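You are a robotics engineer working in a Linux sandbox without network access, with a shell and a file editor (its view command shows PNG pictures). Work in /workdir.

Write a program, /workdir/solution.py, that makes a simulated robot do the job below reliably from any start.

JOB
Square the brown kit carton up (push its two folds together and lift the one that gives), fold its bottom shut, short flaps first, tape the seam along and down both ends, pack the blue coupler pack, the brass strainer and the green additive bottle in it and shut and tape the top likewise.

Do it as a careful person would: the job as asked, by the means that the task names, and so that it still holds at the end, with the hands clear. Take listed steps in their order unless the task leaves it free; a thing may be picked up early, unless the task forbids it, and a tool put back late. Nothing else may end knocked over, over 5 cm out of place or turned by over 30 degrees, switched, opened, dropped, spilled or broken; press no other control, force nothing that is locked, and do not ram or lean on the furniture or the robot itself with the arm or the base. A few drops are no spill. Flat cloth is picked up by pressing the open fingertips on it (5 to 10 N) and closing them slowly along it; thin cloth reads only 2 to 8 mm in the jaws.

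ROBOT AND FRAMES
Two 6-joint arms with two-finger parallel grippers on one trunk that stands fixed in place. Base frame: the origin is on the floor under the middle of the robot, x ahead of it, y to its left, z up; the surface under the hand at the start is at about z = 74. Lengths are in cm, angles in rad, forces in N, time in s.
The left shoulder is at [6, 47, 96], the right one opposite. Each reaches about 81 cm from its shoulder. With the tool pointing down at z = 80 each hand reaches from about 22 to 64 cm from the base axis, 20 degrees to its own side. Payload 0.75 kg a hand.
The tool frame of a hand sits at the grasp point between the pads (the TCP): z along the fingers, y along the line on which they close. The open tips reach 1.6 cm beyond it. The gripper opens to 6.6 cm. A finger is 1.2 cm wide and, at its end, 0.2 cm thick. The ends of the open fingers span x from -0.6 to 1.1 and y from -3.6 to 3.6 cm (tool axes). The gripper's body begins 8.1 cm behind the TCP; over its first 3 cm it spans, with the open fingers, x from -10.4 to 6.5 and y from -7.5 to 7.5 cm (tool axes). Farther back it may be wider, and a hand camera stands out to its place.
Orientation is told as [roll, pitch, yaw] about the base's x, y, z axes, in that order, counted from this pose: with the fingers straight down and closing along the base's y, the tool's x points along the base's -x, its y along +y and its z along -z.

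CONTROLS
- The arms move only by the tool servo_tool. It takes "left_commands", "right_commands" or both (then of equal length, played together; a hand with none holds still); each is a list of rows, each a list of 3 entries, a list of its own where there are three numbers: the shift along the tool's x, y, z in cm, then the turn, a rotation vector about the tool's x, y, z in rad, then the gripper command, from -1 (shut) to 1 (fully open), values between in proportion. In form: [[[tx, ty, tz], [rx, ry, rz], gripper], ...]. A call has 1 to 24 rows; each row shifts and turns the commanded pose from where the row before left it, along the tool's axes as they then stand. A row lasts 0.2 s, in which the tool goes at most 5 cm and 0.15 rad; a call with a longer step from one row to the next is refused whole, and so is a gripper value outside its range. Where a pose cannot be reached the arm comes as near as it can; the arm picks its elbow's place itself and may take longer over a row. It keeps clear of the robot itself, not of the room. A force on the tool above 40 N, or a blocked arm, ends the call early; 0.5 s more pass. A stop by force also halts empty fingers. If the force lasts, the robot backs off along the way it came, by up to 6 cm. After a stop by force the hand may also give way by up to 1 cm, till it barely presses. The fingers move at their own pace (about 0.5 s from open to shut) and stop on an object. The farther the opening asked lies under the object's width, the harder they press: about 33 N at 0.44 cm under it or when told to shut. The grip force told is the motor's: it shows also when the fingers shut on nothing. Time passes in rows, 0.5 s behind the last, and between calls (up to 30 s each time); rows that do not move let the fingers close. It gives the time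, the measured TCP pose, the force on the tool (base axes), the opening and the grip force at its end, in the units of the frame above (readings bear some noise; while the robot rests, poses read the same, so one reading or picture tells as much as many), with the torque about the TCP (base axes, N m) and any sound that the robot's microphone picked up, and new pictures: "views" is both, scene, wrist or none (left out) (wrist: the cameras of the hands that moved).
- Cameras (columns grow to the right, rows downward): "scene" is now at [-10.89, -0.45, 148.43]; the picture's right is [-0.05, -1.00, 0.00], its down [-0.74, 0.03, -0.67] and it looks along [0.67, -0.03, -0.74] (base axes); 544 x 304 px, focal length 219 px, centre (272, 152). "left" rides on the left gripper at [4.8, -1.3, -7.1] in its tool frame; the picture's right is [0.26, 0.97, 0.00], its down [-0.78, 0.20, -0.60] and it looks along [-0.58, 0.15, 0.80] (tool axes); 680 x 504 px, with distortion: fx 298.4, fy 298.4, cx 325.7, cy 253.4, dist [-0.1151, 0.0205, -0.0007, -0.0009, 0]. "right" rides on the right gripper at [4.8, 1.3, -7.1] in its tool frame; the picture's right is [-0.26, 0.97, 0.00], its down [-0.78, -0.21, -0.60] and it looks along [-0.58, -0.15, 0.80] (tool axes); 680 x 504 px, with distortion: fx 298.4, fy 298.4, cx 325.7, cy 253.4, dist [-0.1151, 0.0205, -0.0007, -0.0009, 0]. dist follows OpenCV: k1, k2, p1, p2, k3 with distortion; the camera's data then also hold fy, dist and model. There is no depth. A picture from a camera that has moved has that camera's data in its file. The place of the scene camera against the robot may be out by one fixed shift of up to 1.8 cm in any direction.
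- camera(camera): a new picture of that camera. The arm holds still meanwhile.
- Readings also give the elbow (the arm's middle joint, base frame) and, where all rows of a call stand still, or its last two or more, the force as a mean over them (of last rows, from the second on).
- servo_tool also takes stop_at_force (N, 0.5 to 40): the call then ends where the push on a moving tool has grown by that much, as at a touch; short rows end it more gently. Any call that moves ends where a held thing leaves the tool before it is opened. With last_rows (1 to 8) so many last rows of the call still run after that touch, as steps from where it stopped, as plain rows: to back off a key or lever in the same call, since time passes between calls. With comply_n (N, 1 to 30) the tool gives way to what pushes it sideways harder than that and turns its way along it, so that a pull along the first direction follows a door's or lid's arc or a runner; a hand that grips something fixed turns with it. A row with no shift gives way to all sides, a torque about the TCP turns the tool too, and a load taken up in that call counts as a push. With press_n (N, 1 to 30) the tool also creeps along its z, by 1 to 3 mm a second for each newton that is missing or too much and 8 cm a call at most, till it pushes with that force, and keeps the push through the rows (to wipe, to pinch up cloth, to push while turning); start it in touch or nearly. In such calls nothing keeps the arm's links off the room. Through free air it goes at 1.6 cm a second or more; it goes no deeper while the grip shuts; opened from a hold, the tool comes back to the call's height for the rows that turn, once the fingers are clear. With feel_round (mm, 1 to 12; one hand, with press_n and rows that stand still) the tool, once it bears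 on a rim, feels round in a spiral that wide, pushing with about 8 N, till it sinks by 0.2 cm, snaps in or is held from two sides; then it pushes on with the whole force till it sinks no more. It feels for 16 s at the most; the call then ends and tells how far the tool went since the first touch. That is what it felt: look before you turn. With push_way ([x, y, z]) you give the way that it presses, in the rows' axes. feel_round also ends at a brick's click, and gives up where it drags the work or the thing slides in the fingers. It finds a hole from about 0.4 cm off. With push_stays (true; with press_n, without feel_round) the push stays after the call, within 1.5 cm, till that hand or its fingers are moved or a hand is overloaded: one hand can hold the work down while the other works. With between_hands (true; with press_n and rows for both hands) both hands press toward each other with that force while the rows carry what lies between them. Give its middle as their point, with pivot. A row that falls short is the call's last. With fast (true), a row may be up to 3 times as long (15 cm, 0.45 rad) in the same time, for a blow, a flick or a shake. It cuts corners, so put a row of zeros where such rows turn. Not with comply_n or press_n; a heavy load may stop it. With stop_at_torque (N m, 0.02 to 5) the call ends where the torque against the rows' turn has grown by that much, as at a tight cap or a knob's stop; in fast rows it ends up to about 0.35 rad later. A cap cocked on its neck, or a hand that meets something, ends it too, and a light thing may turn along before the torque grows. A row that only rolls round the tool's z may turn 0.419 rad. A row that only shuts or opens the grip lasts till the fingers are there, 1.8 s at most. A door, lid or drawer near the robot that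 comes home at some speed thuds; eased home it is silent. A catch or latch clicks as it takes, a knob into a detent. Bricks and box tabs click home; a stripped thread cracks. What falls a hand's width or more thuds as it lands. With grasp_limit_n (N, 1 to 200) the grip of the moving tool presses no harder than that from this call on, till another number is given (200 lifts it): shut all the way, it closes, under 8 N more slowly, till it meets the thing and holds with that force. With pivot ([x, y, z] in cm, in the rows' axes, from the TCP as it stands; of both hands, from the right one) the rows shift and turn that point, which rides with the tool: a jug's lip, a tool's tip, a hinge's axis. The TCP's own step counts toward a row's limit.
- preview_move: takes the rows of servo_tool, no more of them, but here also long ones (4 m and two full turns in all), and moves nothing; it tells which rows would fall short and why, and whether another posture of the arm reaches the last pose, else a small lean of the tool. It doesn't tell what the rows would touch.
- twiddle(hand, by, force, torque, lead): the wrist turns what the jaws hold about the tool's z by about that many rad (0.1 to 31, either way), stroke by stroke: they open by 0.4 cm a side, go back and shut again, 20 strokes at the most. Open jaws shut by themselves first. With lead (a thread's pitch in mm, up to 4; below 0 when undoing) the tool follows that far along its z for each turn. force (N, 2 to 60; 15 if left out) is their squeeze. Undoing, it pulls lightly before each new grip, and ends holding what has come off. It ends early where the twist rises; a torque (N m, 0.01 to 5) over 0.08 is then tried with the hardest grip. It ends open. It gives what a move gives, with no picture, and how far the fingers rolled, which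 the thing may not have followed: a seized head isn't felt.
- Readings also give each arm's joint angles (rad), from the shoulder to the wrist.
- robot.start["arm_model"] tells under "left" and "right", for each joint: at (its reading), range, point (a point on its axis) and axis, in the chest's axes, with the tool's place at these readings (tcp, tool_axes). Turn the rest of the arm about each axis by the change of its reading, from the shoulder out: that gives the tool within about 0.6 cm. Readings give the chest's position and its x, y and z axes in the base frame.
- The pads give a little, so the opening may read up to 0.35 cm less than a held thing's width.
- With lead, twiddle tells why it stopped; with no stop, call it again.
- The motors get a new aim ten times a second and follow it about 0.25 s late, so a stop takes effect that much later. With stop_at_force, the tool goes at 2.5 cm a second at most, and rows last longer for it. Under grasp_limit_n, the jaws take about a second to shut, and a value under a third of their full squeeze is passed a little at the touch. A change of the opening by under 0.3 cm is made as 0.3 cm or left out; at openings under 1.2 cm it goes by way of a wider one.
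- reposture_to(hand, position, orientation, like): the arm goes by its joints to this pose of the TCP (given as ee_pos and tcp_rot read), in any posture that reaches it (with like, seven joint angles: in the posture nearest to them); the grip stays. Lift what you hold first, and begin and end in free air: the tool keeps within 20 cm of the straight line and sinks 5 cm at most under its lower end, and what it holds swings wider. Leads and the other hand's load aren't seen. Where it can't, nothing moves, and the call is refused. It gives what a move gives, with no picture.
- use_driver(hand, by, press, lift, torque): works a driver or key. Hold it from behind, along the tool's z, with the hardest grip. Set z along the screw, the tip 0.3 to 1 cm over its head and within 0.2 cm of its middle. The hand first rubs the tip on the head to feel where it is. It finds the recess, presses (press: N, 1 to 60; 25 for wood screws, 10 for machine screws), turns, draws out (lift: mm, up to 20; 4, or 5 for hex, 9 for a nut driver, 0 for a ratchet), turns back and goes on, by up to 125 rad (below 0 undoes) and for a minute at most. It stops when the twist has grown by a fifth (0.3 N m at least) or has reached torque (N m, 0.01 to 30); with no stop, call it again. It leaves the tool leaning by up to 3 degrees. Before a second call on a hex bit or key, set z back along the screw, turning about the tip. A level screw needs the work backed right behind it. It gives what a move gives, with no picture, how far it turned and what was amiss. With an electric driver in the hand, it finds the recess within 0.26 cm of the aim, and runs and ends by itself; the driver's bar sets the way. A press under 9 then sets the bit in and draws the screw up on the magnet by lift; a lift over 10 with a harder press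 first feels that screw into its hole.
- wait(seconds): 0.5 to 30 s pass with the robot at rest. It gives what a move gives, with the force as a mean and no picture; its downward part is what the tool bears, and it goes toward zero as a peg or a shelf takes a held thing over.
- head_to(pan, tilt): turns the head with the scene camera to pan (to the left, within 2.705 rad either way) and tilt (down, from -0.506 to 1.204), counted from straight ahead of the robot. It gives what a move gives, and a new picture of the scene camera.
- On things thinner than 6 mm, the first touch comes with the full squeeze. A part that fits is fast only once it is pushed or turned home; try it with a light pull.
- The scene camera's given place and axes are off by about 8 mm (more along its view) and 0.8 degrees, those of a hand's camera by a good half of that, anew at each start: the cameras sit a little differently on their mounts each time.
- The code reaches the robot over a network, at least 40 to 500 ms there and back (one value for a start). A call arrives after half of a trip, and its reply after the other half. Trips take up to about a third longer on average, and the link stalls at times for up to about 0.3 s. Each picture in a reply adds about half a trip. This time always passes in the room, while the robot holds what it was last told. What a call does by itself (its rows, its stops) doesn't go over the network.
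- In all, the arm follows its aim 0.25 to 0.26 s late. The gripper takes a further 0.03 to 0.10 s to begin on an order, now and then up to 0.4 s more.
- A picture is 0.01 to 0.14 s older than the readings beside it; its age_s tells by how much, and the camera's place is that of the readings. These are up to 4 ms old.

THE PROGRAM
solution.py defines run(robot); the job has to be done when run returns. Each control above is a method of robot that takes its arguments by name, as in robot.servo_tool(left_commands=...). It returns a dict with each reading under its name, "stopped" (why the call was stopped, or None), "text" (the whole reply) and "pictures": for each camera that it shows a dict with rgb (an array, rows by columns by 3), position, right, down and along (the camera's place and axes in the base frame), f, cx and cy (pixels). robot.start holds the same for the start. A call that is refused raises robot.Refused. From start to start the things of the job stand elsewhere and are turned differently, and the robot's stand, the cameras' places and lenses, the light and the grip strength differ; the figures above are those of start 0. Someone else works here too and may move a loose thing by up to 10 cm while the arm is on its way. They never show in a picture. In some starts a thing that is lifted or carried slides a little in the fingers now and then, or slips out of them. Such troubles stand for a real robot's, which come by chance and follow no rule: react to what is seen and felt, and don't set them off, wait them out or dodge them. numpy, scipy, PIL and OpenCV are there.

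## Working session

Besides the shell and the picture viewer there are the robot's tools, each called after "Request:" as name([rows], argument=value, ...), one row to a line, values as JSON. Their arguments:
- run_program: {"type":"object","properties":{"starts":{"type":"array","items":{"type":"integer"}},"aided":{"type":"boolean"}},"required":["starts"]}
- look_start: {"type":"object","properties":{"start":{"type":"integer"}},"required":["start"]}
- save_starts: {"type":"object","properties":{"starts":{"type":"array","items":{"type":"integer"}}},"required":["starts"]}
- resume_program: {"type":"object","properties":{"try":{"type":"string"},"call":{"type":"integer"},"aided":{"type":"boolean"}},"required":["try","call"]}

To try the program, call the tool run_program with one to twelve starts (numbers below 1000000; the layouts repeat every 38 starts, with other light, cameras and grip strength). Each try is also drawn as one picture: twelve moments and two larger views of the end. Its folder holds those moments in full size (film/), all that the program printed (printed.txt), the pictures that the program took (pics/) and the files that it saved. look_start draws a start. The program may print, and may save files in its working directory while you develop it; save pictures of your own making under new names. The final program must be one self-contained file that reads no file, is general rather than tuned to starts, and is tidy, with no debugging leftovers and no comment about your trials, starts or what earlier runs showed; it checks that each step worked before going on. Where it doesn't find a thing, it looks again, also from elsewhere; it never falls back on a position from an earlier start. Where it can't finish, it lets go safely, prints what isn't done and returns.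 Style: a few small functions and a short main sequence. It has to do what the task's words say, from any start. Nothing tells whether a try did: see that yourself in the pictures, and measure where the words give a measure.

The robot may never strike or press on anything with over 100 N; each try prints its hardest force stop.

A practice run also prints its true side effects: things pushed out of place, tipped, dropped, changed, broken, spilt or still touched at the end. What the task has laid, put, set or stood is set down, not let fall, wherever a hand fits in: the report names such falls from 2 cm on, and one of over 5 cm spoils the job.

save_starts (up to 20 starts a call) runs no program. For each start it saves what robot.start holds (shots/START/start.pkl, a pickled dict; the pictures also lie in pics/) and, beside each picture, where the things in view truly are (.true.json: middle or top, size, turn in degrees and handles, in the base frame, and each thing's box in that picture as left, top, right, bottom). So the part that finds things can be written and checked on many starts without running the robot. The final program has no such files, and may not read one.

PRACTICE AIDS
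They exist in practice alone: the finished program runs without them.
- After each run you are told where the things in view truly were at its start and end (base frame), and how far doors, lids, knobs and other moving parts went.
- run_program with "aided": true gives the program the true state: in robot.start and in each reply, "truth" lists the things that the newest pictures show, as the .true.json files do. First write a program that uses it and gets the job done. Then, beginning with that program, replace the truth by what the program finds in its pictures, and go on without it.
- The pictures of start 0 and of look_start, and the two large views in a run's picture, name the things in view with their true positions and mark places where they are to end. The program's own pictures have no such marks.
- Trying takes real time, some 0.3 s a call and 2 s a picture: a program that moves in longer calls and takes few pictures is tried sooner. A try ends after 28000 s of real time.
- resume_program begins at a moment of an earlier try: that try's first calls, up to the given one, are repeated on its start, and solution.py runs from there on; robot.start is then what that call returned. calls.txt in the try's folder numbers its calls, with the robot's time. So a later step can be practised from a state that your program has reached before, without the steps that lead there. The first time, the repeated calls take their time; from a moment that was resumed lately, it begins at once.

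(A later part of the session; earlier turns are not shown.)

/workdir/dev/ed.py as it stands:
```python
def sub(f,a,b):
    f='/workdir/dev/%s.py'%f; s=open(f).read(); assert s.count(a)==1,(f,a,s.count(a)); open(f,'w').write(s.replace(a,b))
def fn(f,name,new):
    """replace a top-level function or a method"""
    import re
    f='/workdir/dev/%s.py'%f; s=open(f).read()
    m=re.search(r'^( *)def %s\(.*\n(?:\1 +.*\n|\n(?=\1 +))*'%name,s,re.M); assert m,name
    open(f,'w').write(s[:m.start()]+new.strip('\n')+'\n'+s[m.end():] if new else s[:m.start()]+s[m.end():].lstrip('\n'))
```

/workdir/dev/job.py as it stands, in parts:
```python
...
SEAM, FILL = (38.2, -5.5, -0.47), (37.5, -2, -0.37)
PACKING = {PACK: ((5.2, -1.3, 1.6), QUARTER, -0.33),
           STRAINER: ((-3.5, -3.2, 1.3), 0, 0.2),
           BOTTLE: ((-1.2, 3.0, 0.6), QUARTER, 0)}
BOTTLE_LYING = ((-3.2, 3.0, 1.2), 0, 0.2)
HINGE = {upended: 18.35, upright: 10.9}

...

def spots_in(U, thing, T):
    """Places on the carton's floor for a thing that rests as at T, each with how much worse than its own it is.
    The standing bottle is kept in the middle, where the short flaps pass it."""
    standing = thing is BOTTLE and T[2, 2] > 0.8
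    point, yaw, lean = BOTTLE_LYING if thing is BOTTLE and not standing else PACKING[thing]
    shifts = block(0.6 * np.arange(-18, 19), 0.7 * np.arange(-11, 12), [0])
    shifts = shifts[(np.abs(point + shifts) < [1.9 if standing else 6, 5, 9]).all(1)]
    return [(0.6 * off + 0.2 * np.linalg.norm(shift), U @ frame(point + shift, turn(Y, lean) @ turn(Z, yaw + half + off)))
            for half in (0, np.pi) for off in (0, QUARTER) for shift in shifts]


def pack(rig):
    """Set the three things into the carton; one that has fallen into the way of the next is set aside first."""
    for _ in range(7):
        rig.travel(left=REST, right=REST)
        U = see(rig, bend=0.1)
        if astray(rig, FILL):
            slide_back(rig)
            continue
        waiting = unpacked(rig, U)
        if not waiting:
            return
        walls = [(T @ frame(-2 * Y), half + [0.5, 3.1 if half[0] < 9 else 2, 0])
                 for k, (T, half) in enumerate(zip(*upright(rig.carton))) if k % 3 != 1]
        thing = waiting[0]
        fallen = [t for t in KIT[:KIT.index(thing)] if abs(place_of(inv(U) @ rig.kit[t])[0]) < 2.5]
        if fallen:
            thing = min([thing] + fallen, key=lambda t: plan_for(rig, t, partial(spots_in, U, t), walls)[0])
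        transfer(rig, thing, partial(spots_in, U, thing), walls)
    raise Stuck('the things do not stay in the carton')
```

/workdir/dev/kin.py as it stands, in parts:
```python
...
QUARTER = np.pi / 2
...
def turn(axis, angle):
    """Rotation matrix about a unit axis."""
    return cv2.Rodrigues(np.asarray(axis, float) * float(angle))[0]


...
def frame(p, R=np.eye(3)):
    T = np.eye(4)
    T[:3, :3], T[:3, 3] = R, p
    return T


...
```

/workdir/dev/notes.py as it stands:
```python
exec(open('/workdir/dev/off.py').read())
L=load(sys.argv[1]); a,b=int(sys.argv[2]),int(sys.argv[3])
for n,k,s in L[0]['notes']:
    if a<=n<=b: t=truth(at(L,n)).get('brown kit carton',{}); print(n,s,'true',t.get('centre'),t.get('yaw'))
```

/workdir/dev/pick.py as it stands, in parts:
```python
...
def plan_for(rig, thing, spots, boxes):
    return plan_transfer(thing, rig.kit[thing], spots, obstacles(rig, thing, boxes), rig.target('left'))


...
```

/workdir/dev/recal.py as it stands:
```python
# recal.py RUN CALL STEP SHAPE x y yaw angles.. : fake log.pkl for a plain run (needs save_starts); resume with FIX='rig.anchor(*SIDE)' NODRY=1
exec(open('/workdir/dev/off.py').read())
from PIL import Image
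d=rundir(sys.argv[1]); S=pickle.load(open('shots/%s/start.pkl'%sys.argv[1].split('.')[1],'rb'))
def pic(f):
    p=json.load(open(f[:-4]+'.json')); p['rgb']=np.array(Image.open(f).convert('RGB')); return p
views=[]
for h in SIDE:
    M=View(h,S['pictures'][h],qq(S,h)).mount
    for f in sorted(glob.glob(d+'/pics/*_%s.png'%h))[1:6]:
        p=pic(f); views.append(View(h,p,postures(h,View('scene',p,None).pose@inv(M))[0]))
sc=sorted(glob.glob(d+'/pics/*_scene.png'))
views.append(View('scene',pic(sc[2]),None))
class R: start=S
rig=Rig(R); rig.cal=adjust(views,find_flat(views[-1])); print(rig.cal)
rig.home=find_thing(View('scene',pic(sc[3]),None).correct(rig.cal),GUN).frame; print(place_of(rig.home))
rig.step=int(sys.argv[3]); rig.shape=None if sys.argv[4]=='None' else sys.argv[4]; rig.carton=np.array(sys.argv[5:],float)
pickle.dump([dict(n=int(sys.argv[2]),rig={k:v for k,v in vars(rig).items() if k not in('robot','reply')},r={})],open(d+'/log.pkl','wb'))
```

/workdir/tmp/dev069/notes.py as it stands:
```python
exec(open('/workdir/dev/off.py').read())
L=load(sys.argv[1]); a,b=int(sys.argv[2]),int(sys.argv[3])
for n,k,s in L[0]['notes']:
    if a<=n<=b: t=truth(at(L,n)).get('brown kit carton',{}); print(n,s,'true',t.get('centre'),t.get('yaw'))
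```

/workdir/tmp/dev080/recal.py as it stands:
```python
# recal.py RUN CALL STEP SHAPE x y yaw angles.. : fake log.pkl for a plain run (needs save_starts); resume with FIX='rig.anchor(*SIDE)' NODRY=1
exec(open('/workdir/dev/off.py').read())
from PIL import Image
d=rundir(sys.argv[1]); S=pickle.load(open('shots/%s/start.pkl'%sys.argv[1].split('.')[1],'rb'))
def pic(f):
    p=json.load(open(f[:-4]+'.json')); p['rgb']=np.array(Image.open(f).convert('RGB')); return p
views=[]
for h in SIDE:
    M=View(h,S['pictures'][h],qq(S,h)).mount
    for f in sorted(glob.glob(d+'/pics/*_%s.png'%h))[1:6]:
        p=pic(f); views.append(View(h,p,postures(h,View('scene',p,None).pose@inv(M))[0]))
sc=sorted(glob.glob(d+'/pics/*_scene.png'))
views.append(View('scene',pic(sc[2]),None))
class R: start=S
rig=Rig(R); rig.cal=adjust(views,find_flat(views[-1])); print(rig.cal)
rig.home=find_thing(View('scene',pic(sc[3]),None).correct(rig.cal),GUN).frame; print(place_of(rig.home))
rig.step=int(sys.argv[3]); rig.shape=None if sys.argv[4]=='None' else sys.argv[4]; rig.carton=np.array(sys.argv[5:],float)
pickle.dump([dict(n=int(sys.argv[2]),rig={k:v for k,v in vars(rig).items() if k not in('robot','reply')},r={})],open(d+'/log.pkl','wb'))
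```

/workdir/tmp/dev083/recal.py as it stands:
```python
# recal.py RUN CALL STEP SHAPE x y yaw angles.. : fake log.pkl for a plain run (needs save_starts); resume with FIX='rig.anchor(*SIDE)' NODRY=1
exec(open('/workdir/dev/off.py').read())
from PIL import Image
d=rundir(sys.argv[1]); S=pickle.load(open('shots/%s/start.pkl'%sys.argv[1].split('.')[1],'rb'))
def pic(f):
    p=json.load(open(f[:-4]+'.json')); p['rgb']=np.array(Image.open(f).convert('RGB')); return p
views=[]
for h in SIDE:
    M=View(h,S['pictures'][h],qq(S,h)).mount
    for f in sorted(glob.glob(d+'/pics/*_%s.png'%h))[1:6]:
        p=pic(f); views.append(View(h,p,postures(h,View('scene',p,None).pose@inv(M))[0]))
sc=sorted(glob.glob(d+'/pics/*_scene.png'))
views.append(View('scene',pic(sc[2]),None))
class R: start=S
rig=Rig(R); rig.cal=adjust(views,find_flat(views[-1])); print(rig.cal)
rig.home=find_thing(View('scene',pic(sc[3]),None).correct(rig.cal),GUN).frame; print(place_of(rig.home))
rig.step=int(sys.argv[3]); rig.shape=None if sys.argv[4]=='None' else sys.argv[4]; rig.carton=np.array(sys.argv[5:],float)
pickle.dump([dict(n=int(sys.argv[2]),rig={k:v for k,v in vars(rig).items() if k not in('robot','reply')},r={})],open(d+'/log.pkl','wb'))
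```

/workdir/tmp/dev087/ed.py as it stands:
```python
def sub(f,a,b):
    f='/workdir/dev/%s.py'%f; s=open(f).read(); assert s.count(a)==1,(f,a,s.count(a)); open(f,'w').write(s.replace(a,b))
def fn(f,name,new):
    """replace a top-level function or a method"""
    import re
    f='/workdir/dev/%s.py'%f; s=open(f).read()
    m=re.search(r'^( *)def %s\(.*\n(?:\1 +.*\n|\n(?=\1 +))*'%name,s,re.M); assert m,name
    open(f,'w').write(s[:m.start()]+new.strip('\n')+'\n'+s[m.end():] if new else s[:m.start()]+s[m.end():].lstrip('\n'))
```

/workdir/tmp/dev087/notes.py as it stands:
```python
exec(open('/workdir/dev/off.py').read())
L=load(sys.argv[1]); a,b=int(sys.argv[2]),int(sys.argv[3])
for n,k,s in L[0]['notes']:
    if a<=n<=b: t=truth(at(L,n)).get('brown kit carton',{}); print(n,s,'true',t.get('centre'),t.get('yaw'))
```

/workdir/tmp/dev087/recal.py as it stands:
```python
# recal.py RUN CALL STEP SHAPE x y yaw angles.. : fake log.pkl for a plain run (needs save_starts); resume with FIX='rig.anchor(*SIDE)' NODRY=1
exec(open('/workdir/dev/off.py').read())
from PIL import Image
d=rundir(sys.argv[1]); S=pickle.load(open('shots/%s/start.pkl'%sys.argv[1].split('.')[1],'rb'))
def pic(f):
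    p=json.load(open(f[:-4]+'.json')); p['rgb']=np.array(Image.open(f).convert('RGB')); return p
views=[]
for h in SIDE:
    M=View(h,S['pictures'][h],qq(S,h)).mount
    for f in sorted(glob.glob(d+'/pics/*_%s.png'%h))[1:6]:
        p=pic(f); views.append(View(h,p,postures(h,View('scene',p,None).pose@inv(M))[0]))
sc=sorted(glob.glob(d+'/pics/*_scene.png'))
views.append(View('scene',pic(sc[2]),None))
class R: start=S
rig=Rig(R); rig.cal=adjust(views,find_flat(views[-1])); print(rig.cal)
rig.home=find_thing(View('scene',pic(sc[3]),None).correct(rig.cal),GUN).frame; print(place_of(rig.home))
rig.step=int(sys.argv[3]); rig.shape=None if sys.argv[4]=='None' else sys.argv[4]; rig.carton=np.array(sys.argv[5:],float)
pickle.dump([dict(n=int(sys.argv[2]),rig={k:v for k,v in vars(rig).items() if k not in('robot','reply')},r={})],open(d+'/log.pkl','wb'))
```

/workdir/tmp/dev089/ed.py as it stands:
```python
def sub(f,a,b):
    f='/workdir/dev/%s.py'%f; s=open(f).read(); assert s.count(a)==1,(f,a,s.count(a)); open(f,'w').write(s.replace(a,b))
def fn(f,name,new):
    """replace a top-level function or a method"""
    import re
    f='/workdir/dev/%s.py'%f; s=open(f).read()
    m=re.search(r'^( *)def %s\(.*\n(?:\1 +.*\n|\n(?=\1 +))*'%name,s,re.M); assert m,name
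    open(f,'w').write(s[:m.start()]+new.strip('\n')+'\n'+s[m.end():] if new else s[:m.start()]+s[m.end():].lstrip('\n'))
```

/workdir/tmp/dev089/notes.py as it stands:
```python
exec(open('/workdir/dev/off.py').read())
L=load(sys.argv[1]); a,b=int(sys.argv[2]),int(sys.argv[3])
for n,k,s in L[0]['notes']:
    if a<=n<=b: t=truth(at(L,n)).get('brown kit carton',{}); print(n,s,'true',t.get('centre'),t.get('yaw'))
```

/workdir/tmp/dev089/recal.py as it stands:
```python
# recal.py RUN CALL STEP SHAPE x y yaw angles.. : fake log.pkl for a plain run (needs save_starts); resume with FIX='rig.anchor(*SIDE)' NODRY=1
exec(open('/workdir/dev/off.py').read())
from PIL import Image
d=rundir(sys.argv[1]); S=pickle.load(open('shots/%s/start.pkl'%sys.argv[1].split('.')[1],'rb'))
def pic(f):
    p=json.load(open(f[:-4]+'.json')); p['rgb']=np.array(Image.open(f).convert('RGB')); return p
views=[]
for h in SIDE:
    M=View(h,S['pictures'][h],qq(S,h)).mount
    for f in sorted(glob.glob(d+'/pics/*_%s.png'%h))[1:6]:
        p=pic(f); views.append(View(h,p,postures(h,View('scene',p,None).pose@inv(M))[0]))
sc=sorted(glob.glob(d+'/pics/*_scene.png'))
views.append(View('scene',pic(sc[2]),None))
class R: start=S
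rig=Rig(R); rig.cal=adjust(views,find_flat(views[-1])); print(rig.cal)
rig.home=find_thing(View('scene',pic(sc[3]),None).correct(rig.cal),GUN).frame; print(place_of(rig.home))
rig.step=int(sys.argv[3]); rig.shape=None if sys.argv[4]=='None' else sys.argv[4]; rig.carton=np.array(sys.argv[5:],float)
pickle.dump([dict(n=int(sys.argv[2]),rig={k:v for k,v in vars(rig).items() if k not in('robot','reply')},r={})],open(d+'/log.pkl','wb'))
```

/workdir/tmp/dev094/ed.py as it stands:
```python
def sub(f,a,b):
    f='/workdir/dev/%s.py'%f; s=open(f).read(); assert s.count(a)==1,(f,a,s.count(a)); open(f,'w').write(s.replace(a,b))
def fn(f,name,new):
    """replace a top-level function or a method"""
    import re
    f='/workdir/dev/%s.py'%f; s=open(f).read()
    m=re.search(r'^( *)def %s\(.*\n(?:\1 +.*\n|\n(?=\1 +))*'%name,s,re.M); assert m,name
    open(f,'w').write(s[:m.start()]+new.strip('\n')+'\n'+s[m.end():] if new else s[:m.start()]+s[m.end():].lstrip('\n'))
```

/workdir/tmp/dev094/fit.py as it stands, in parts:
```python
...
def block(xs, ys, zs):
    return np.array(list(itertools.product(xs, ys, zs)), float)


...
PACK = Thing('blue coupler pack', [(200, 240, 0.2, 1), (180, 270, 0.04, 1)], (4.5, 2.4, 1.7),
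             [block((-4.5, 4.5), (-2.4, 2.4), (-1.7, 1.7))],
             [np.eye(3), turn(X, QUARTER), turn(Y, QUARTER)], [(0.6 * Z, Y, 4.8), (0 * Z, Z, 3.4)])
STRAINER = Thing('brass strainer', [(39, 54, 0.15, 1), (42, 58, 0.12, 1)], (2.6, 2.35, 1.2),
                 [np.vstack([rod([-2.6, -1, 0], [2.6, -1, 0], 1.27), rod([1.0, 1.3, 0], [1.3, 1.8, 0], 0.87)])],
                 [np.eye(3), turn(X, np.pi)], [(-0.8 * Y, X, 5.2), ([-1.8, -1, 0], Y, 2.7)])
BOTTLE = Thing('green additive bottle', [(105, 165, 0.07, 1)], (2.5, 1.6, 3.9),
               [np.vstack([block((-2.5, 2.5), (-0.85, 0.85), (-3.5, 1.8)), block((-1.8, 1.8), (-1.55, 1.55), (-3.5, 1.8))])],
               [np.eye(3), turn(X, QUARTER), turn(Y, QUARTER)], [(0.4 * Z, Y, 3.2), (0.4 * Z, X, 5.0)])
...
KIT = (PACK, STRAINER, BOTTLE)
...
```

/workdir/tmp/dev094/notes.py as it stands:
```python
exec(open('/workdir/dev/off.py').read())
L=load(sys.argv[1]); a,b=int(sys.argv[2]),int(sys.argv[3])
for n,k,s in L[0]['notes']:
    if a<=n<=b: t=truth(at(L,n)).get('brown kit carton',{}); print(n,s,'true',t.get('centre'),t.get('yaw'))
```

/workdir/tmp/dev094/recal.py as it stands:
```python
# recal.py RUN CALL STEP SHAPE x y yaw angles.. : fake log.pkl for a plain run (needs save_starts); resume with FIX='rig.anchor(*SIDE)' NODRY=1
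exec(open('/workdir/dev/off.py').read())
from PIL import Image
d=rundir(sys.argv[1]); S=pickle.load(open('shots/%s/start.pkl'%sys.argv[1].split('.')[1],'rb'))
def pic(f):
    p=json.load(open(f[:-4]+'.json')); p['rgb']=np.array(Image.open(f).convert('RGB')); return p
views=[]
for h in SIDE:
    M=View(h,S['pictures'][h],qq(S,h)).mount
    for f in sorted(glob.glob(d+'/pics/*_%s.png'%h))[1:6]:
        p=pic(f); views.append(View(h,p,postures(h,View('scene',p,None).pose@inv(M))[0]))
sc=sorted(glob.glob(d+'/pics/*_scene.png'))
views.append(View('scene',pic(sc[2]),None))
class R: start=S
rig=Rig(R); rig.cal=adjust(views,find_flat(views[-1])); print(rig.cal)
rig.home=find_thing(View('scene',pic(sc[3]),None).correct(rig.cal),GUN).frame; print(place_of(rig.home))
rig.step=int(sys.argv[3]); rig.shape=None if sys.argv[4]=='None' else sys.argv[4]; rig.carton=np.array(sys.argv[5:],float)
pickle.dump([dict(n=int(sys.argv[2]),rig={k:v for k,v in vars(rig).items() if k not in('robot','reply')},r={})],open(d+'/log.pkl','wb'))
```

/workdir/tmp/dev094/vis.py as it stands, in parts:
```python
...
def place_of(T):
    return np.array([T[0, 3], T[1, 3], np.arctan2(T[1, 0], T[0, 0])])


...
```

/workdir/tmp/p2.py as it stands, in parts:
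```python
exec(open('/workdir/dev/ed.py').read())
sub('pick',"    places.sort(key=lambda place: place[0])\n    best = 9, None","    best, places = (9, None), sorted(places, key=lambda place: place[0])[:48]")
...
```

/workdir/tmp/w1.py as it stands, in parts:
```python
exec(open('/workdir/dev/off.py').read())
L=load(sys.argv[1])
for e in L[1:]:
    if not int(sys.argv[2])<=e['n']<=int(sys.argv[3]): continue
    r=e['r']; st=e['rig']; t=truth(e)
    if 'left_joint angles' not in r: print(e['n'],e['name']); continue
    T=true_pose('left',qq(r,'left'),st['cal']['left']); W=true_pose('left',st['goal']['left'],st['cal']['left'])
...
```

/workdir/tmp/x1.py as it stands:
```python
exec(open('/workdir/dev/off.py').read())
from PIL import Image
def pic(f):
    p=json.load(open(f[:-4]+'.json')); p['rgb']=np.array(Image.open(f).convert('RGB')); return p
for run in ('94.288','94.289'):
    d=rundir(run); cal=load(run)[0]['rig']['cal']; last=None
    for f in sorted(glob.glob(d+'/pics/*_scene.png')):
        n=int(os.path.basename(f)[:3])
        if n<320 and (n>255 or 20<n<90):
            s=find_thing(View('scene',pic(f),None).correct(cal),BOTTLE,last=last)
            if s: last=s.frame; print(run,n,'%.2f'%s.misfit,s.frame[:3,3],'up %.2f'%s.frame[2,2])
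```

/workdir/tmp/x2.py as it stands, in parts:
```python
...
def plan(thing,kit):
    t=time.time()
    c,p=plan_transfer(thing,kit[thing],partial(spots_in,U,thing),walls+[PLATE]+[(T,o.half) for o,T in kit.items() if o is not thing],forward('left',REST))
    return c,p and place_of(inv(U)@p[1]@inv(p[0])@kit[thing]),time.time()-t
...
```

```bash
cd /workdir && cat > tmp/p3.py <<'E'
exec(open('/workdir/dev/ed.py').read())
sub('job','''PACKING = {PACK: ((5.2, -1.3, 1.6), QUARTER, -0.33),
           STRAINER: ((-3.5, -3.2, 1.3), 0, 0.2),
           BOTTLE: ((-1.2, 3.0, 0.6), QUARTER, 0)}
BOTTLE_LYING = ((-3.2, 3.0, 1.2), 0, 0.2)
''','''Spot = namedtuple('Spot', 'point yaw lean span')
PACKING = {PACK: Spot((5.2, -1.3, 1.6), QUARTER, -0.33, (3.8, 6)),
           STRAINER: Spot((-3.5, -3.2, 1.3), 0, 0.2, (-6, 6)),
           BOTTLE: Spot((-1.2, 3.0, 0.6), QUARTER, 0, (-1.9, 1.9))}
BOTTLE_LYING = Spot((-3.2, 3.0, 1.2), 0, 0.2, (-6, 6))
''')
fn('job','spots_in','''
def spots_in(U, thing, T):
    """Places on the carton's floor for a thing that rests as at T, each with how much worse than its own it is.
    The standing bottle is kept in the middle, where the short flaps pass it."""
    point, yaw, lean, (first, last) = BOTTLE_LYING if thing is BOTTLE and T[2, 2] < 0.8 else PACKING[thing]
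    grid = point + block(0.6 * np.arange(-16, 17), 0.7 * np.arange(-11, 12), [0])
    grid = grid[(first < grid[:, 0]) & (grid[:, 0] < last) & (np.abs(grid[:, 1]) < 5)]
    return [(0.6 * off + 0.2 * away + 0.8 * (away > 1), U @ frame(p, turn(Y, lean) @ turn(Z, yaw + half + off)))
            for half in (0, np.pi) for off in (0, QUARTER) for p, away in zip(grid, np.linalg.norm(grid - point, axis=1))]
''')
sub('job','''        fallen = [t for t in KIT[:KIT.index(thing)] if abs(place_of(inv(U) @ rig.kit[t])[0]) < 2.5]
        if fallen:
            thing = min([thing] + fallen, key=lambda t: plan_for(rig, t, partial(spots_in, U, t), walls)[0])
''','''        if thing is not PACK and place_of(inv(U) @ rig.kit[PACK])[0] < 2.5:
            thing = min(thing, PACK, key=lambda t: plan_for(rig, t, partial(spots_in, U, t), walls)[0])
''')
sub('job','one that has fallen into the way of the next is set aside first.','if the pack has fallen in where it is in the way, it is set aside.')
E
python tmp/p3.py && sed -i 's/c=\[w\[0\]\]+.*/c=[w[0]]+[PACK]*int(w[0] is not PACK and place_of(inv(U)@kit[PACK])[0]<2.5)/' tmp/x2.py && (python tmp/x2.py 1 > tmp/o1.txt & python tmp/x2.py 2 > tmp/o2.txt; wait); cat tmp/o1.txt tmp/o2.txt; python tmp/x1.py >/dev/null; grep -c . runs/094_start288/calls.txt; awk '$1>=280 && $1<=330' runs/094_start288/calls.txt | tr '\n' ';'
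```

```text
nominal  | pack 1.5 [ 4.6 -0.6  1.6] 2s | strainer 2.2 [-3.9 -2.5  0. ] 7s | bottle 1.2 [-1.2  3.7  1.6] 1s
[-3.6 -1.1  0.8]  | bottle 3.1 [-0.6  4.4  1.6] 0s
[-3.4  4.1 -2.1]  | bottle 3.4 [-1.2 -3.3 -1.6] 2s
[-1.3 -1.7 -0.5]  | bottle 3.1 [-0.6  4.4  1.6] 1s
[-1.9 -0.8  0.3]  | bottle 3.7 [-1.8  4.4 -0. ] 0s
[-5.9  2.3  0.2]  | bottle 2.5 [-0.6  3.7  1.6] 2s
[-4.4  2.6 -1.2]  | bottle 3.4 [-1.2 -3.3 -1.6] 2s
[-3.7 -3.3 -0.6]  | bottle 1.2 [-1.2  3.   1.6] 1s
[-5.  -2.1  1.5]  | bottle 1.7 [-1.2  3.7  1.6] 1s
[-4.6 -0.1  2.9]  | bottle 3.8 [-0.6  4.4  1.6] 1s
[-1.2  2.   0.2]  | bottle 4.0 [-1.2 -4.   1.6] 1s
[-4.6 -3.1  2.8]  | bottle 1.2 [-1.2  3.   1.6] 1s
[-3.4 -3.5  0.7]  | bottle 1.5 [-1.8  3.7  1.6] 1s
[-2.1  1.   2.5]  | bottle 5.7 [-1.8 -4.7 -0. ] 2s
[-5.8  0.3 -0.2]  | bottle 2.6 [-0.6  3.7  1.6] 1s
nominal  | pack 1.5 [ 4.6 -0.6  1.6] 2s | strainer 2.2 [-3.9 -2.5  0. ] 7s | bottle 1.2 [-1.2  3.7  1.6] 1s
[-2.1 -1.   1.9]  | pack 3.5 [ 4.  -1.3  1.6] 0s | strainer 2.5 [-3.9 -3.2  0. ] 7s | bottle 1.3 [-1.8  3.   1.6] 1s
[-4.   0.5  1.4]  | strainer 7.3 [ 2.1 -3.9 -0. ] 13s | bottle 3.3 [ 1.8  2.3 -1.6] 2s
[-2.9 -2.2 -1.4]  | pack 4.8 [ 4.  -1.3 -1.6] 0s | strainer 2.5 [-3.9 -3.2  0. ] 7s | bottle 1.3 [-1.8  3.   1.6] 1s
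[ 2.2  0.3 -2.1]  | pack 2.8 [ 4.  -1.3  1.6] 0s | strainer 2.5 [-3.9 -3.2  0. ] 6s | bottle 1.3 [-1.8  3.   1.6] 1s
[-0.2  0.8 -0.5]  | pack 5.2 [3.4 0.8 1.6] 0s | strainer 3.6 [-3.9 -2.5 -1.6] 7s | bottle 1.9 [-1.8  3.7  1.6] 1s
[2.  2.3 1.1]  | pack 4.4 [ 4.  -2.  -1.6] 0s | strainer 2.5 [-3.9 -3.2  0. ] 6s | bottle 1.3 [-1.2  3.7  1.6] 1s
[-0.7 -1.6 -0.9]  | pack 2.1 [ 4.6 -0.6 -1.6] 0s | strainer 2.2 [-3.9 -2.5  0. ] 7s | bottle 1.2 [-1.2  3.7  1.6] 1s
[0.6 2.  1.7]  | pack 5.7 [4.6 0.8 1.6] 0s | strainer 2.2 [-3.9 -2.5  0. ] 7s | bottle 1.2 [-1.2  3.7  1.6] 1s
[-1.5  2.1 -0.2]  | strainer 2.3 [-2.7 -3.9  0. ] 3s | bottle 5.2 [ 1.8 -4.  -1.6] 1s
[ 2.6 -2.  -2.4]  | strainer 4.6 [-3.3  2.4  0. ] 5s | bottle 3.9 [1.2 4.4 1.6] 0s
[-2.8  1.9  1.1]  | strainer 7.4 [ 2.1 -3.9 -0. ] 14s NONE green additive bottle
[ 4.3  0.7 -0.6]  | strainer 1.7 [-3.3 -3.2  0. ] 3s | bottle 4.7 [ 1.2 -4.  -1.6] 1s
[0.7 0.5 2.2]  | pack 4.5 [ 3.4  0.8 -1.6] 0s | strainer 3.6 [-3.9 -2.5 -1.6] 7s | bottle 1.9 [-1.8  3.7  1.6] 1s
[-0.2  2.   0.7]  | pack 4.0 [ 4.6 -2.  -1.6] 0s | strainer 2.2 [-3.9 -2.5  0. ] 7s | bottle 1.2 [-1.2  3.7  1.6] 1s
454
280 561.3 s camera;281 566.7 s servo_tool;282 569.1 s servo_tool;283 576.3 s servo_tool;284 578.9 s servo_tool;285 583.0 s servo_tool;286 585.5 s servo_tool;287 586.7 s servo_tool;288 587.7 s servo_tool;289 589.5 s servo_tool;290 591.7 s servo_tool;291 596.4 s servo_tool;292 596.5 s camera;293 598.8 s servo_tool;294 600.6 s servo_tool;295 602.4 s servo_tool;296 603.4 s servo_tool;297 604.4 s servo_tool;298 605.4 s servo_tool;299 607.0 s servo_tool;300 609.9 s servo_tool;301 612.9 s servo_tool;302 616.5 s servo_tool;303 616.6 s camera;304 617.1 s camera;305 622.6 s servo_tool;306 625.0 s servo_tool;307 631.1 s servo_tool;308 633.3 s servo_tool;309 633.4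 s camera;310 637.9 s servo_tool;311 638.0 s camera;312 639.6 s servo_tool;313 641.8 s servo_tool;314 643.9 s servo_tool;315 645.9 s servo_tool;316 647.2 s reposture_to;317 648.0 s reposture_to;318 649.6 s servo_tool;319 651.4 s servo_tool;320 657.6 s servo_tool;321 659.5 s servo_tool;322 661.3 s servo_tool;323 667.6 s servo_tool;324 669.2 s servo_tool;325 670.1 s reposture_to;326 670.9 s reposture_to;327 672.3 s servo_tool;328 673.9 s servo_tool;329 675.3 s servo_tool;330 676.9 s servo_tool;
```

```bash
cd /workdir && cat > dev/picmap.py <<'E'
# picmap.py RUN [from]: scene picture number -> call number of a plain run
import sys,glob,os
n,_,s=sys.argv[1].partition('.'); d=glob.glob('/workdir/runs/%03d_start%s'%(int(n),s))[0]
C=[l.split() for l in open(d+'/calls.txt')]; cams=[(int(c[0]),c[1]) for c in C if c[3] in('camera','head_to')]
P=[int(os.path.basename(f)[:3]) for f in sorted(glob.glob(d+'/pics/*_scene.png'))]; P=[p for p in P if p]
print(len(P),len(cams)); print(*['%d->%d(%ss)'%(p,c,t) for p,(c,t) in zip(P[::-1],cams[::-1]) if p>=int(sys.argv[2])][::-1])
E
python dev/picmap.py 94.287 255; python dev/picmap.py 94.288 255; python dev/picmap.py 94.280 330; ls runs/094_start280/pics | grep png | awk -F_ '$1>330' | tr '\n' ' '
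```

```text
49 49
257->224(453.1s) 268->235(472.0s) 270->237(475.1s) 271->238(475.7s) 280->246(502.0s) 288->254(518.6s) 289->255(519.2s) 307->272(562.6s) 309->274(565.7s) 310->275(566.3s) 322->286(611.6s) 332->296(630.2s) 333->297(630.9s) 382->344(702.4s) 384->346(705.7s) 385->347(706.3s) 402->364(737.9s) 404->366(741.4s) 405->367(742.1s) 422->384(773.8s) 424->386(777.3s) 425->387(777.9s)
57 57
261->227(433.0s) 265->231(445.3s) 269->235(457.3s) 272->238(465.3s) 273->239(465.7s) 285->250(494.3s) 294->259(511.4s) 295->260(511.9s) 306->270(543.6s) 315->279(560.8s) 316->280(561.3s) 329->292(596.5s) 340->303(616.6s) 341->304(617.1s) 346->309(633.4s) 348->311(638.0s) 370->332(681.4s) 372->334(684.4s) 374->336(689.0s) 394->355(735.0s) 396->357(738.3s) 398->359(742.9s) 420->380(786.2s) 422->382(789.4s) 424->384(793.9s) 446->405(837.5s) 448->407(840.7s) 450->409(845.3s) 472->430(891.1s) 474->432(894.2s) 476->434(898.7s)
74 54
330->149(282.3s) 346->187(366.0s) 353->189(367.1s) 361->190(367.6s) 372->195(387.8s) 374->209(410.4s) 375->213(422.6s) 376->217(434.3s) 377->220(442.5s) 378->221(443.0s) 386->232(472.5s) 388->243(492.1s) 389->244(492.6s) 390->256(531.8s) 391->267(552.2s) 392->268(552.7s) 400->278(582.8s) 402->288(600.8s) 403->289(601.3s) 404->294(617.9s) 405->296(622.5s) 406->312(646.6s) 414->319(661.6s) 416->327(680.2s) 417->338(698.9s) 418->340(702.1s) 419->352(721.4s) 420->354(724.7s) 428->366(744.1s) 430->368(747.4s) 431->380(766.8s) 432->382(770.1s) 433->394(789.9s) 434->396(793.0s)
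346_scene.png 353_scene.png 355_right.png 361_scene.png 372_scene.png 374_scene.png 375_left.png 375_right.png 375_scene.png 376_left.png 376_right.png 376_scene.png 377_left.png 377_right.png 377_scene.png 378_left.png 378_right.png 378_scene.png 386_scene.png 388_scene.png 389_left.png 389_right.png 389_scene.png 390_left.png 390_right.png 390_scene.png 391_left.png 391_right.png 391_scene.png 392_left.png 392_right.png 392_scene.png 400_scene.png 402_scene.png 403_left.png 403_right.png 403_scene.png 404_left.png 404_right.png 404_scene.png 405_left.png 405_right.png 405_scene.png 406_left.png 406_right.png 406_scene.png 414_scene.png 416_scene.png 417_left.png 417_right.png 417_scene.png 418_left.png 418_right.png 418_scene.png 419_left.png 419_right.png 419_scene.png 420_left.png 420_right.png 420_scene.png 428_scene.png 430_scene.png 431_left.png 431_right.png 431_scene.png 432_left.png 432_right.png 432_scene.png 433_left.png 433_right.png 433_scene.png 434_left.png 434_right.png 434_scene.png 
```

```bash
cd /workdir && python dev/recal.py 94.287 296 7 upright 37.5 -2 -0.37 0 -0.85 0 -0.85 >/dev/null && NODRY=1 FIX='rig.anchor(*SIDE); rig.kit={t:on_table(52,38,0)@frame(3*Z) for t in KIT}' ./mk -r 94.287 296 main
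```

```text
resume runs/094_start287 296
```

Request:
resume_program(try="094_start287", call=296, aided=true)

```text
start 287: the program ran to its end; ended at 1208 s after 273 calls; force stops 0; side effects: none; picture: runs/096_start287/film.png
truly, at the start (base frame, cm): brown kit carton middle [42.6, -8.0, 74.2], turned -64.0 degrees; blue coupler pack middle [39.4, 13.5, 75.7], turned 79.0 degrees; brown kit carton inside top [38.1, -10.1, 81.8], turned -64.0 degrees; brass strainer middle [42.6, 29.2, 75.2], turned 144.0 degrees; green additive bottle middle [47.3, 16.2, 77.9], turned 73.0 degrees; brown kit carton left bottom flap middle [33.0, -8.7, 74.8], turned to 0.0 degrees (shut 90.0, open 0.0); brown kit carton front bottom flap middle [34.1, -12.0, 74.2], turned to 0.0 degrees (shut 90.0, open 0.0); brown kit carton left wall middle [41.1, -4.8, 74.8], turned to 2.0 degrees (shut 90.0, open 0.0); brown kit carton back bottom flap middle [40.6, -25.5, 75.1], turned to 0.0 degrees (shut 90.0, open 0.0); brown kit carton back wall middle [49.0, -21.5, 75.1], turned to 178.0 degrees (shut 90.0, open 0.0); brown kit carton left top flap middle [49.2, -0.9, 74.8], turned to 0.0 degrees (shut 90.0, open 0.0); brown kit carton front top flap middle [51.1, -3.9, 74.2], turned to 0.0 degrees (shut 90.0, open 0.0); brown kit carton back top flap middle [57.5, -17.4, 75.1], turned to 0.0 degrees (shut 90.0, open 0.0); leaflet middle [73.5, -12.2, 87.3], turned -73.0 degrees
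truly, at the end (base frame, cm): brown kit carton middle [34.3, -12.1, 79.7], turned 152.0 degrees; blue coupler pack middle [41.3, -8.5, 76.4], turned 66.0 degrees; brown kit carton inside top [37.9, -5.3, 74.8], turned 152.0 degrees; brass strainer middle [34.4, -4.5, 75.8], turned 18.0 degrees; green additive bottle middle [39.5, -1.3, 78.2], turned 66.0 degrees; red tape gun middle [42.7, -48.7, 76.9], turned 6.0 degrees; brown kit carton front top flap middle [36.1, -8.7, 85.3], turned to 90.3 degrees (shut 90.0, open 0.0); brown kit carton left top flap middle [44.0, -8.7, 84.6], turned to 94.4 degrees (shut 90.0, open 0.0); brown kit carton left wall middle [47.5, -10.3, 79.7], turned to 87.4 degrees (shut 90.0, open 0.0)
truly, parts that move: brown kit carton left bottom flap turns from 90 (shut) to 0 (open) degrees: 0 at the start, 0 to 157.2 on the way, 89.7 at the end; brown kit carton front bottom flap turns from 90 (shut) to 0 (open) degrees: 0 at the start, 0 to 90.4 on the way, 90 at the end; brown kit carton left wall turns from 90 (shut) to 0 (open) degrees: 2 at the start, 2 to 135 on the way, 87.4 at the end; brown kit carton back bottom flap turns from 90 (shut) to 0 (open) degrees: 0 at the start, 0 to 90.5 on the way, 90 at the end; brown kit carton back wall turns from 90 (shut) to 0 (open) degrees: 178 at the start, 45 to 178 on the way, 92.6 at the end; brown kit carton left top flap turns from 90 (shut) to 0 (open) degrees: 0 at the start, 0 to 156.9 on the way, 94.4 at the end; brown kit carton front top flap turns from 90 (shut) to 0 (open) degrees: 0 at the start, -102.7 to 90.4 on the way, 90.3 at the end; brown kit carton back top flap turns from 90 (shut) to 0 (open) degrees: 0 at the start, -95 to 90.4 on the way, 90.4 at the end
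[7@299] Trouble: the hand meets something on its way down.
  at 322 ['pack:1377', 'transfer:990']
  STOP 325 row 8 (left hand): the force on the tool changed by as much as was asked
[8@363] Trouble: an arm was stopped on its way.
  at 436 ['shut:1632', 'tape:1597', 'put_gun_back:1438', 'travel:474']
  MSG 442 right hand out of reach, approached as far as the arm can row 4 (row 4: the arm would meet the robot's body; short by 1.3 cm and 0.0 rad)
Trouble: an arm was stopped on its way.
  at 488 ['shut:1632', 'tape:1585', 'take_gun:1433']
[end@569]
band 0.74 0.42 0.86 0.71 0.41 0.87 0.71 0.98 0.87
```

```bash
cd /workdir && sed -n 984,996p runs/096_start287/solution.py && python tmp/w1.py 96.287 305 330 | cut -c1-220; python dev/notes.py 96.287 296 570 | cut -c1-200 | head -60
```

```text
    inside = inv(G) @ rig.kit[thing]
    way = way_over(G, down, np.vstack([hand_points(width), carry(inside, thing_points(thing))]), boxes)
    try:
        rig.move(speed=14, left=way[:-3])
        if rig.shape and not stays(rig):
            raise Stuck('the carton has been moved')
        lower(rig, way[-3:] + [down], 1.5)
    except Stuck:
        if held():
            rig.move(speed=10, left=way_over(G, rig.target('left'), hand_points(6.6) + 4 * Z, boxes)[::-1])
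            raise
    if not held():
        raise Stuck('the %s slipped out of the hand' % thing.name)
305 24 tcp [54.6 27.9 89.8] z [ 0.16 -0.04 -0.99] lag [-0.1 -0.3 -0.2] w 6.59 F [ 6. -1.  0.] box  bottle ([56.7, 36.7, 77.9], 1.0, 0) 
306 7 tcp [55.2 36.4 88. ] z [ 0.15 -0.06 -0.99] lag [-0.1 -0.  -0.1] w 6.59 F [ 5. -2. -1.] box  bottle ([56.7, 36.7, 77.9], 1.0, 0) 
307 7 tcp [56.6 36.8 82.6] z [ 0.16  0.01 -0.99] lag [ 0.   0.2 -0. ] w 6.59 F [-3. -0.  1.] box  bottle ([56.7, 36.7, 77.9], 1.0, 0) 
308 2 tcp [56.6 36.9 82.5] z [ 0.16  0.01 -0.99] lag [ 0.   0.3 -0.1] w 6.59 F [-3.  0.  0.] box  bottle ([56.7, 36.7, 77.9], 1.0, 0) 
309 2 tcp [56.6 36.5 82.6] z [ 0.16  0.01 -0.99] lag [ 0.  -0.  -0.1] w 6.59 F [-2.  1. -0.] box  bottle ([56.7, 36.7, 77.9], 1.0, 0) 
310 6 tcp [57.4 36.8 79.5] z [ 0.17  0.01 -0.99] lag [0.2 0.2 0.3] w 6.59 F [-4.  1.  1.] box  bottle ([56.7, 36.7, 77.9], 1.0, 0) 
311 4 tcp [57.6 36.8 79.5] z [ 0.17  0.01 -0.99] lag [0.4 0.2 0.3] w 3.12 F [-4.  1.  0.] box  bottle ([56.6, 37.0, 77.9], 3.0, 0) 
312 20 tcp [ 39.    2.4 101.5] z [ 0.17 -0.01 -0.98] lag [-0.2  0.1  0.3] w 3.15 F [ 2. -2.  0.] box  bottle ([38.9, 2.2, 97.8], 70.0, 7) 
313 camera
314 6 tcp [39.4  2.3 95.1] z [ 0.1   0.08 -0.99] lag [-0.   0.2  0.2] w 3.15 F [-5.  8. -3.] box  bottle ([39.0, 2.4, 91.4], 72.0, 8) 
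315 6 tcp [39.6  1.9 88.7] z [ 0.06  0.14 -0.99] lag [ 0.2 -0.2  0.1] w 3.15 F [-5.  8. -2.] box  bottle ([39.0, 2.2, 85.0], 73.0, 11) 
316 6 tcp [39.7  2.1 82.2] z [ 0.06  0.15 -0.99] lag [ 0.2  0.1 -0.1] w 3.15 F [ 1. -0.  3.] box  bottle ([39.1, 2.5, 78.5], 73.0, 11) 
317 2 tcp [39.7  2.2 82.2] z [ 0.06  0.15 -0.99] lag [ 0.3  0.2 -0.1] w 3.15 F [ 1. -1.  4.] box  bottle ([39.1, 2.5, 78.5], 73.0, 11) 
318 2 tcp [39.3  1.9 82.3] z [ 0.05  0.16 -0.99] lag [-0.2 -0.1 -0. ] w 3.15 F [-2.  1. -1.] box  bottle ([38.7, 2.3, 78.6], 72.0, 11) 
319 2 tcp [39.3  1.9 82.2] z [ 0.05  0.15 -0.99] lag [-0.1 -0.1 -0.1] w 3.15 F [ 4. -8.  1.] box  bottle ([38.7, 2.2, 78.5], 72.0, 11) 
320 5 tcp [39.7  1.6 81.9] z [ 0.07  0.13 -0.99] lag [ 0.3 -0.4  2.1] w 3.23 F [-2.  2. 19.] box  bottle ([39.2, 2.0, 78.5], 72.0, 13) 
321 24 tcp [48.4 19.4 94.2] z [ 0.13  0.1  -0.99] lag [ 0.  -0.  -0.5] w 3.23 F [ 5. -4. -0.] box  bottle ([47.9, 20.1, 90.8], 38.0, 14) 
322 14 tcp [57.3 36.3 81.7] z [ 0.16  0.   -0.99] lag [ 0.1 -0.3  0.1] w 3.23 F [-5.  1. -1.] box  bottle ([56.9, 37.0, 78.3], 4.0, 14) 
323 0 tcp [57.3 36.3 81.7] z [ 0.16  0.01 -0.99] lag [ 0.   0.  -0.1] w 3.23 F [-1.  0. -3.] box  bottle ([57.0, 37.0, 78.3], 4.0, 14) 
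324 0 tcp [57.3 36.3 81.7] z [ 0.16  0.01 -0.99] lag [ 0.   0.  -0.1] w 3.23 F [-1.  0. -1.] box  bottle ([57.0, 37.0, 78.3], 4.0, 14) 
325 10 tcp [58.  36.5 79.3] z [ 0.2   0.01 -0.98] lag [0.6 0.2 3.3] w 3.12 F [ 1. -1.  0.] box  bottle ([57.6, 36.7, 77.9], 4.0, 0) 
326 0 tcp [58.  36.5 79.4] z [ 0.19  0.01 -0.98] lag [-0.   0.   0.1] w 3.12 F [-1.  1. -1.] box  bottle ([57.6, 36.8, 77.9], 4.0, 0) 
327 0 tcp [58.  36.5 79.4] z [ 0.19  0.01 -0.98] lag [0.  0.  0.1] w 3.12 F [ 1. -0. -2.] box  bottle ([57.6, 36.8, 77.9], 4.0, 0) 
328 4 tcp [57.9 36.5 79.3] z [ 0.19  0.01 -0.98] lag [-0.  0.  0.] w 6.59 F [ 1. -0.  1.] box  bottle ([57.6, 36.8, 77.9], 4.0, 0) 
329 5 tcp [56.3 36.5 85.9] z [ 0.19  0.01 -0.98] lag [-0.3  0.  -0.3] w 6.59 F [ 3.  0. -1.] box  bottle ([57.6, 36.8, 77.9], 4.0, 0) 
330 0 tcp [56.3 36.5 85.9] z [ 0.19  0.01 -0.98] lag [-0.3  0.1 -0.2] w 6.59 F [ 3. -1. -2.] box  bottle ([57.6, 36.8, 77.9], 4.0, 0) 
301 upright 0.93 [37.38 -2.07] [-19.   0. -51.   1. -49.] true [35.0, -9.3, 79.7] 160.0
304 [[5.1, -1.3, -1.5], [-3.6, -0.0, 0.1]] true [35.0, -9.3, 79.7] 160.0
313 upright 0.89 [37.37 -2.08] [-20.   0. -51.   2. -48.] true [35.0, -9.3, 79.7] 160.0
333 upright 0.43 [35.14 -3.68] [-39.   0.  -4.  -6.  -4.] true [35.0, -9.3, 79.7] 160.0
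333 upright 0.32 [35.12 -3.68] [-39.  90.  -4.  90.  -4.] true [35.0, -9.3, 79.7] 160.0
333 upright 0.37 [39.88  5.59] [-20.  90.  48.  90.  28.] true [35.0, -9.3, 79.7] 160.0
333 upright 0.40 [46.66  3.27] [-19.  90.  89.  90.  89.] true [35.0, -9.3, 79.7] 160.0
333 upright 0.93 [37.4  -2.07] [-19.   0. -51.   2. -49.] true [35.0, -9.3, 79.7] 160.0
333 upright 0.74 [37.39 -2.08] [-20.  90. -51.  90. -49.] true [35.0, -9.3, 79.7] 160.0
335 upright 0.92 [37.41 -2.07] [-19.   0. -52.   2. -49.] true [35.0, -9.3, 79.7] 160.0
338 [[5.1, -1.4, 1.6], [-3.0, -1.1, 0.8]] true [35.0, -9.3, 79.7] 160.0
348 upright 0.90 [37.4  -2.08] [-20.   0. -51.   2. -49.] true [35.0, -9.3, 79.7] 160.0
359 upright 0.93 [37.39 -2.07] [-19.   0. -51.   2. -49.] true [35.0, -9.3, 79.7] 160.0
362 [[5.0, -1.3, -1.5], [-3.7, -0.0, 0.3], [0.1, 4.1, -1.5]] true [35.0, -9.3, 79.7] 160.0
368 upright 0.84 [37.35 -2.02] [-19.   0. -52.   1. -49.] true [35.0, -9.3, 79.7] 160.0
383 upright 0.87 [37.95 -5.56] [-28.  90. -52.  90. -49.] true [34.6, -12.4, 79.7] 152.0
390 upright 0.96 [37.94 -5.52] [-27.  90.  90.  90.  90.] true [34.5, -12.4, 79.7] 152.0
399 upright 0.94 [37.89 -5.45] [-27.  90.  90.  90.  90.] true [34.5, -12.3, 79.7] 152.0
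402 [-0.07  0.   -2.76] true [34.5, -12.3, 79.7] 152.0
447 upright 0.58 [37.87 -5.42] [-27.   0.   0.   0.   3.] true [34.5, -12.3, 79.7] 152.0
447 upright 0.66 [37.95 -5.42] [-28.  90.   0.  89.   1.] true [34.5, -12.3, 79.7] 152.0
447 upright 0.88 [37.86 -5.42] [-27.  90.  52.  89.  52.] true [34.5, -12.3, 79.7] 152.0
447 upright 0.94 [37.93 -5.42] [-28.  90.  85.  89.  88.] true [34.5, -12.3, 79.7] 152.0
447 upright 0.37 [37.81 -5.49] [-28.   0. -44.   0. -49.] true [34.5, -12.3, 79.7] 152.0
447 upright 0.51 [37.88 -5.49] [-28.  90. -49.  89. -49.] true [34.5, -12.3, 79.7] 152.0
467 upright 0.93 [37.92 -5.41] [-27.  90.  85.  89.  87.] true [34.5, -12.3, 79.7] 152.0
468 0.74 true [34.5, -12.3, 79.7] 152.0
468 0.42 true [34.5, -12.3, 79.7] 152.0
469 0.86 true [34.5, -12.3, 79.7] 152.0
472 upright 0.93 [37.94 -5.42] [-28.  90.  85.  89.  87.] true [34.5, -12.3, 79.7] 152.0
479 upright 0.98 [37.89 -5.4 ] [-27.  90.  89.  90.  90.] true [34.4, -12.2, 79.7] 152.0
497 upright 0.57 [37.84 -5.35] [-27.   0.   0.   0.   4.] true [34.4, -12.2, 79.7] 152.0
497 upright 0.67 [37.9  -5.36] [-27.  90.   0.  89.   2.] true [34.4, -12.2, 79.7] 152.0
497 upright 0.85 [37.84 -5.36] [-27.  90.  47.  89.  52.] true [34.4, -12.2, 79.7] 152.0
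497 upright 0.94 [37.88 -5.35] [-27.  90.  86.  89.  88.] true [34.4, -12.2, 79.7] 152.0
497 upright 0.37 [37.78 -5.41] [-28.   0. -44.   0. -49.] true [34.4, -12.2, 79.7] 152.0
497 upright 0.51 [37.85 -5.42] [-28.  90. -49.  89. -49.] true [34.4, -12.2, 79.7] 152.0
501 upright 0.96 [37.86 -5.35] [-27.  90.  85.  89.  87.] true [34.4, -12.2, 79.7] 152.0
502 0.71 true [34.4, -12.2, 79.7] 152.0
502 0.41 true [34.4, -12.2, 79.7] 152.0
503 0.87 true [34.4, -12.2, 79.7] 152.0
506 upright 0.95 [37.87 -5.35] [-28.  90.  85.  89.  87.] true [34.4, -12.2, 79.7] 152.0
513 upright 1.02 [37.84 -5.32] [-27.  90.  89.  90.  90.] true [34.4, -12.2, 79.7] 152.0
522 upright 1.02 [37.79 -5.24] [-28.  90.  89.  90.  90.] true [34.3, -12.1, 79.7] 152.0
525 [-0.07  0.   -2.84] true [34.3, -12.1, 79.7] 152.0
565 upright 0.95 [37.76 -5.21] [-28.  90.  87.  90.  89.] true [34.3, -12.1, 79.7] 152.0
566 0.71 true [34.3, -12.1, 79.7] 152.0
566 0.98 true [34.3, -12.1, 79.7] 152.0
567 0.87 true [34.3, -12.1, 79.7] 152.0
```

View /workdir/runs/096_start287/film.png

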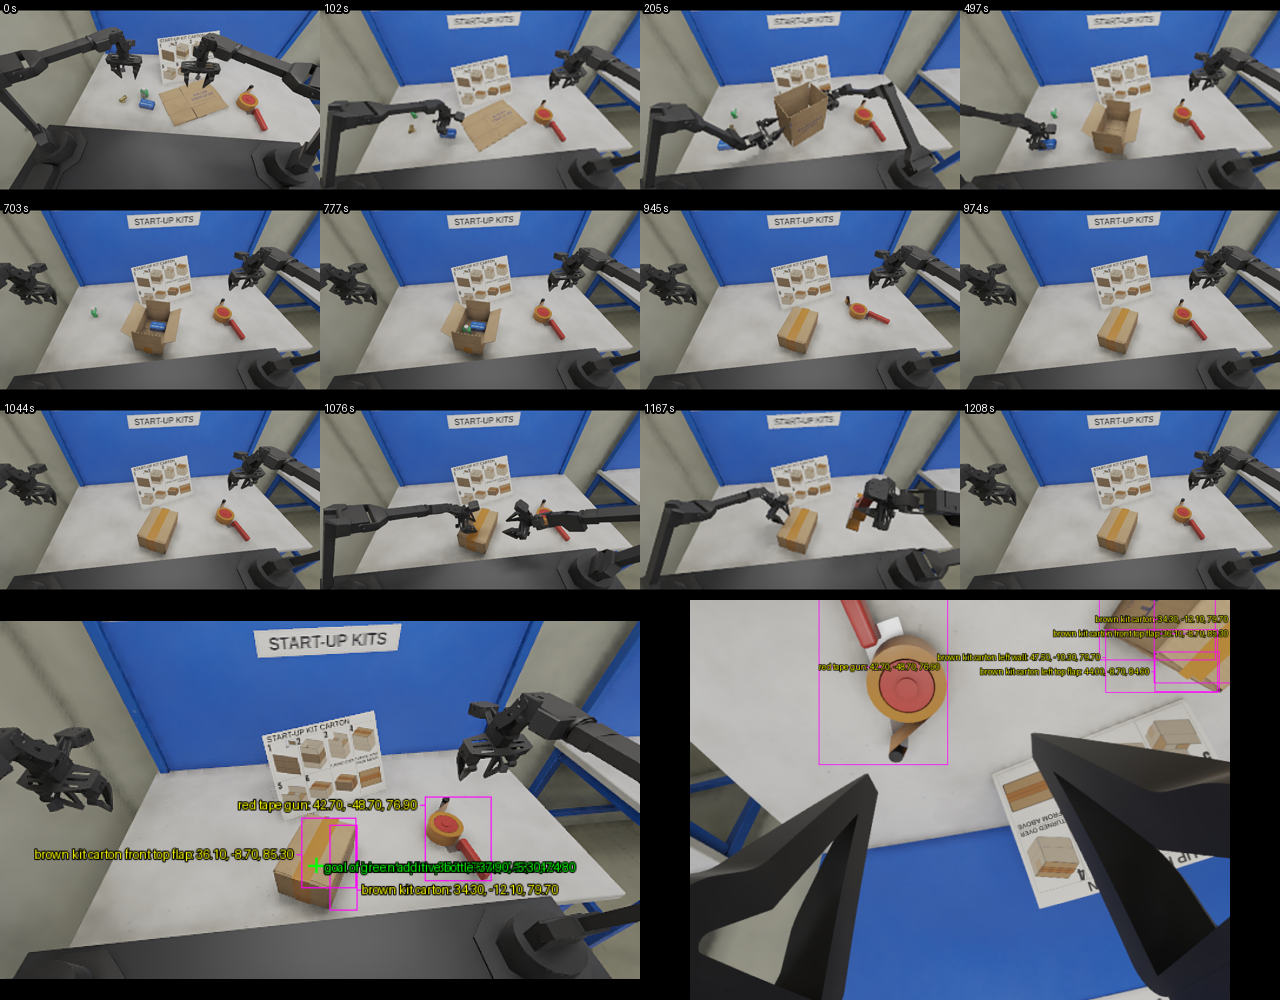

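```bash
cd /workdir && python dev/recal.py 94.288 235 7 upright 37.5 -2 -0.37 0 -0.85 0 -0.85 >/dev/null && NODRY=1 FIX='rig.anchor(*SIDE); rig.kit={t:on_table(46,41,0)@frame(3*Z,turn(X,QUARTER*(t is BOTTLE))) for t in KIT}; globals()["spots_in"]=lambda U,t,T,s=spots_in: [(0,U@frame([0.3,0,1.6],turn(Y,-.2)@turn(Z,1.2+h))) for h in (0,np.pi)] if t is PACK and T[1,3]>20 else s(U,t,T)' ./mk -r 94.288 235 main
```

```text
resume runs/094_start288 235
```

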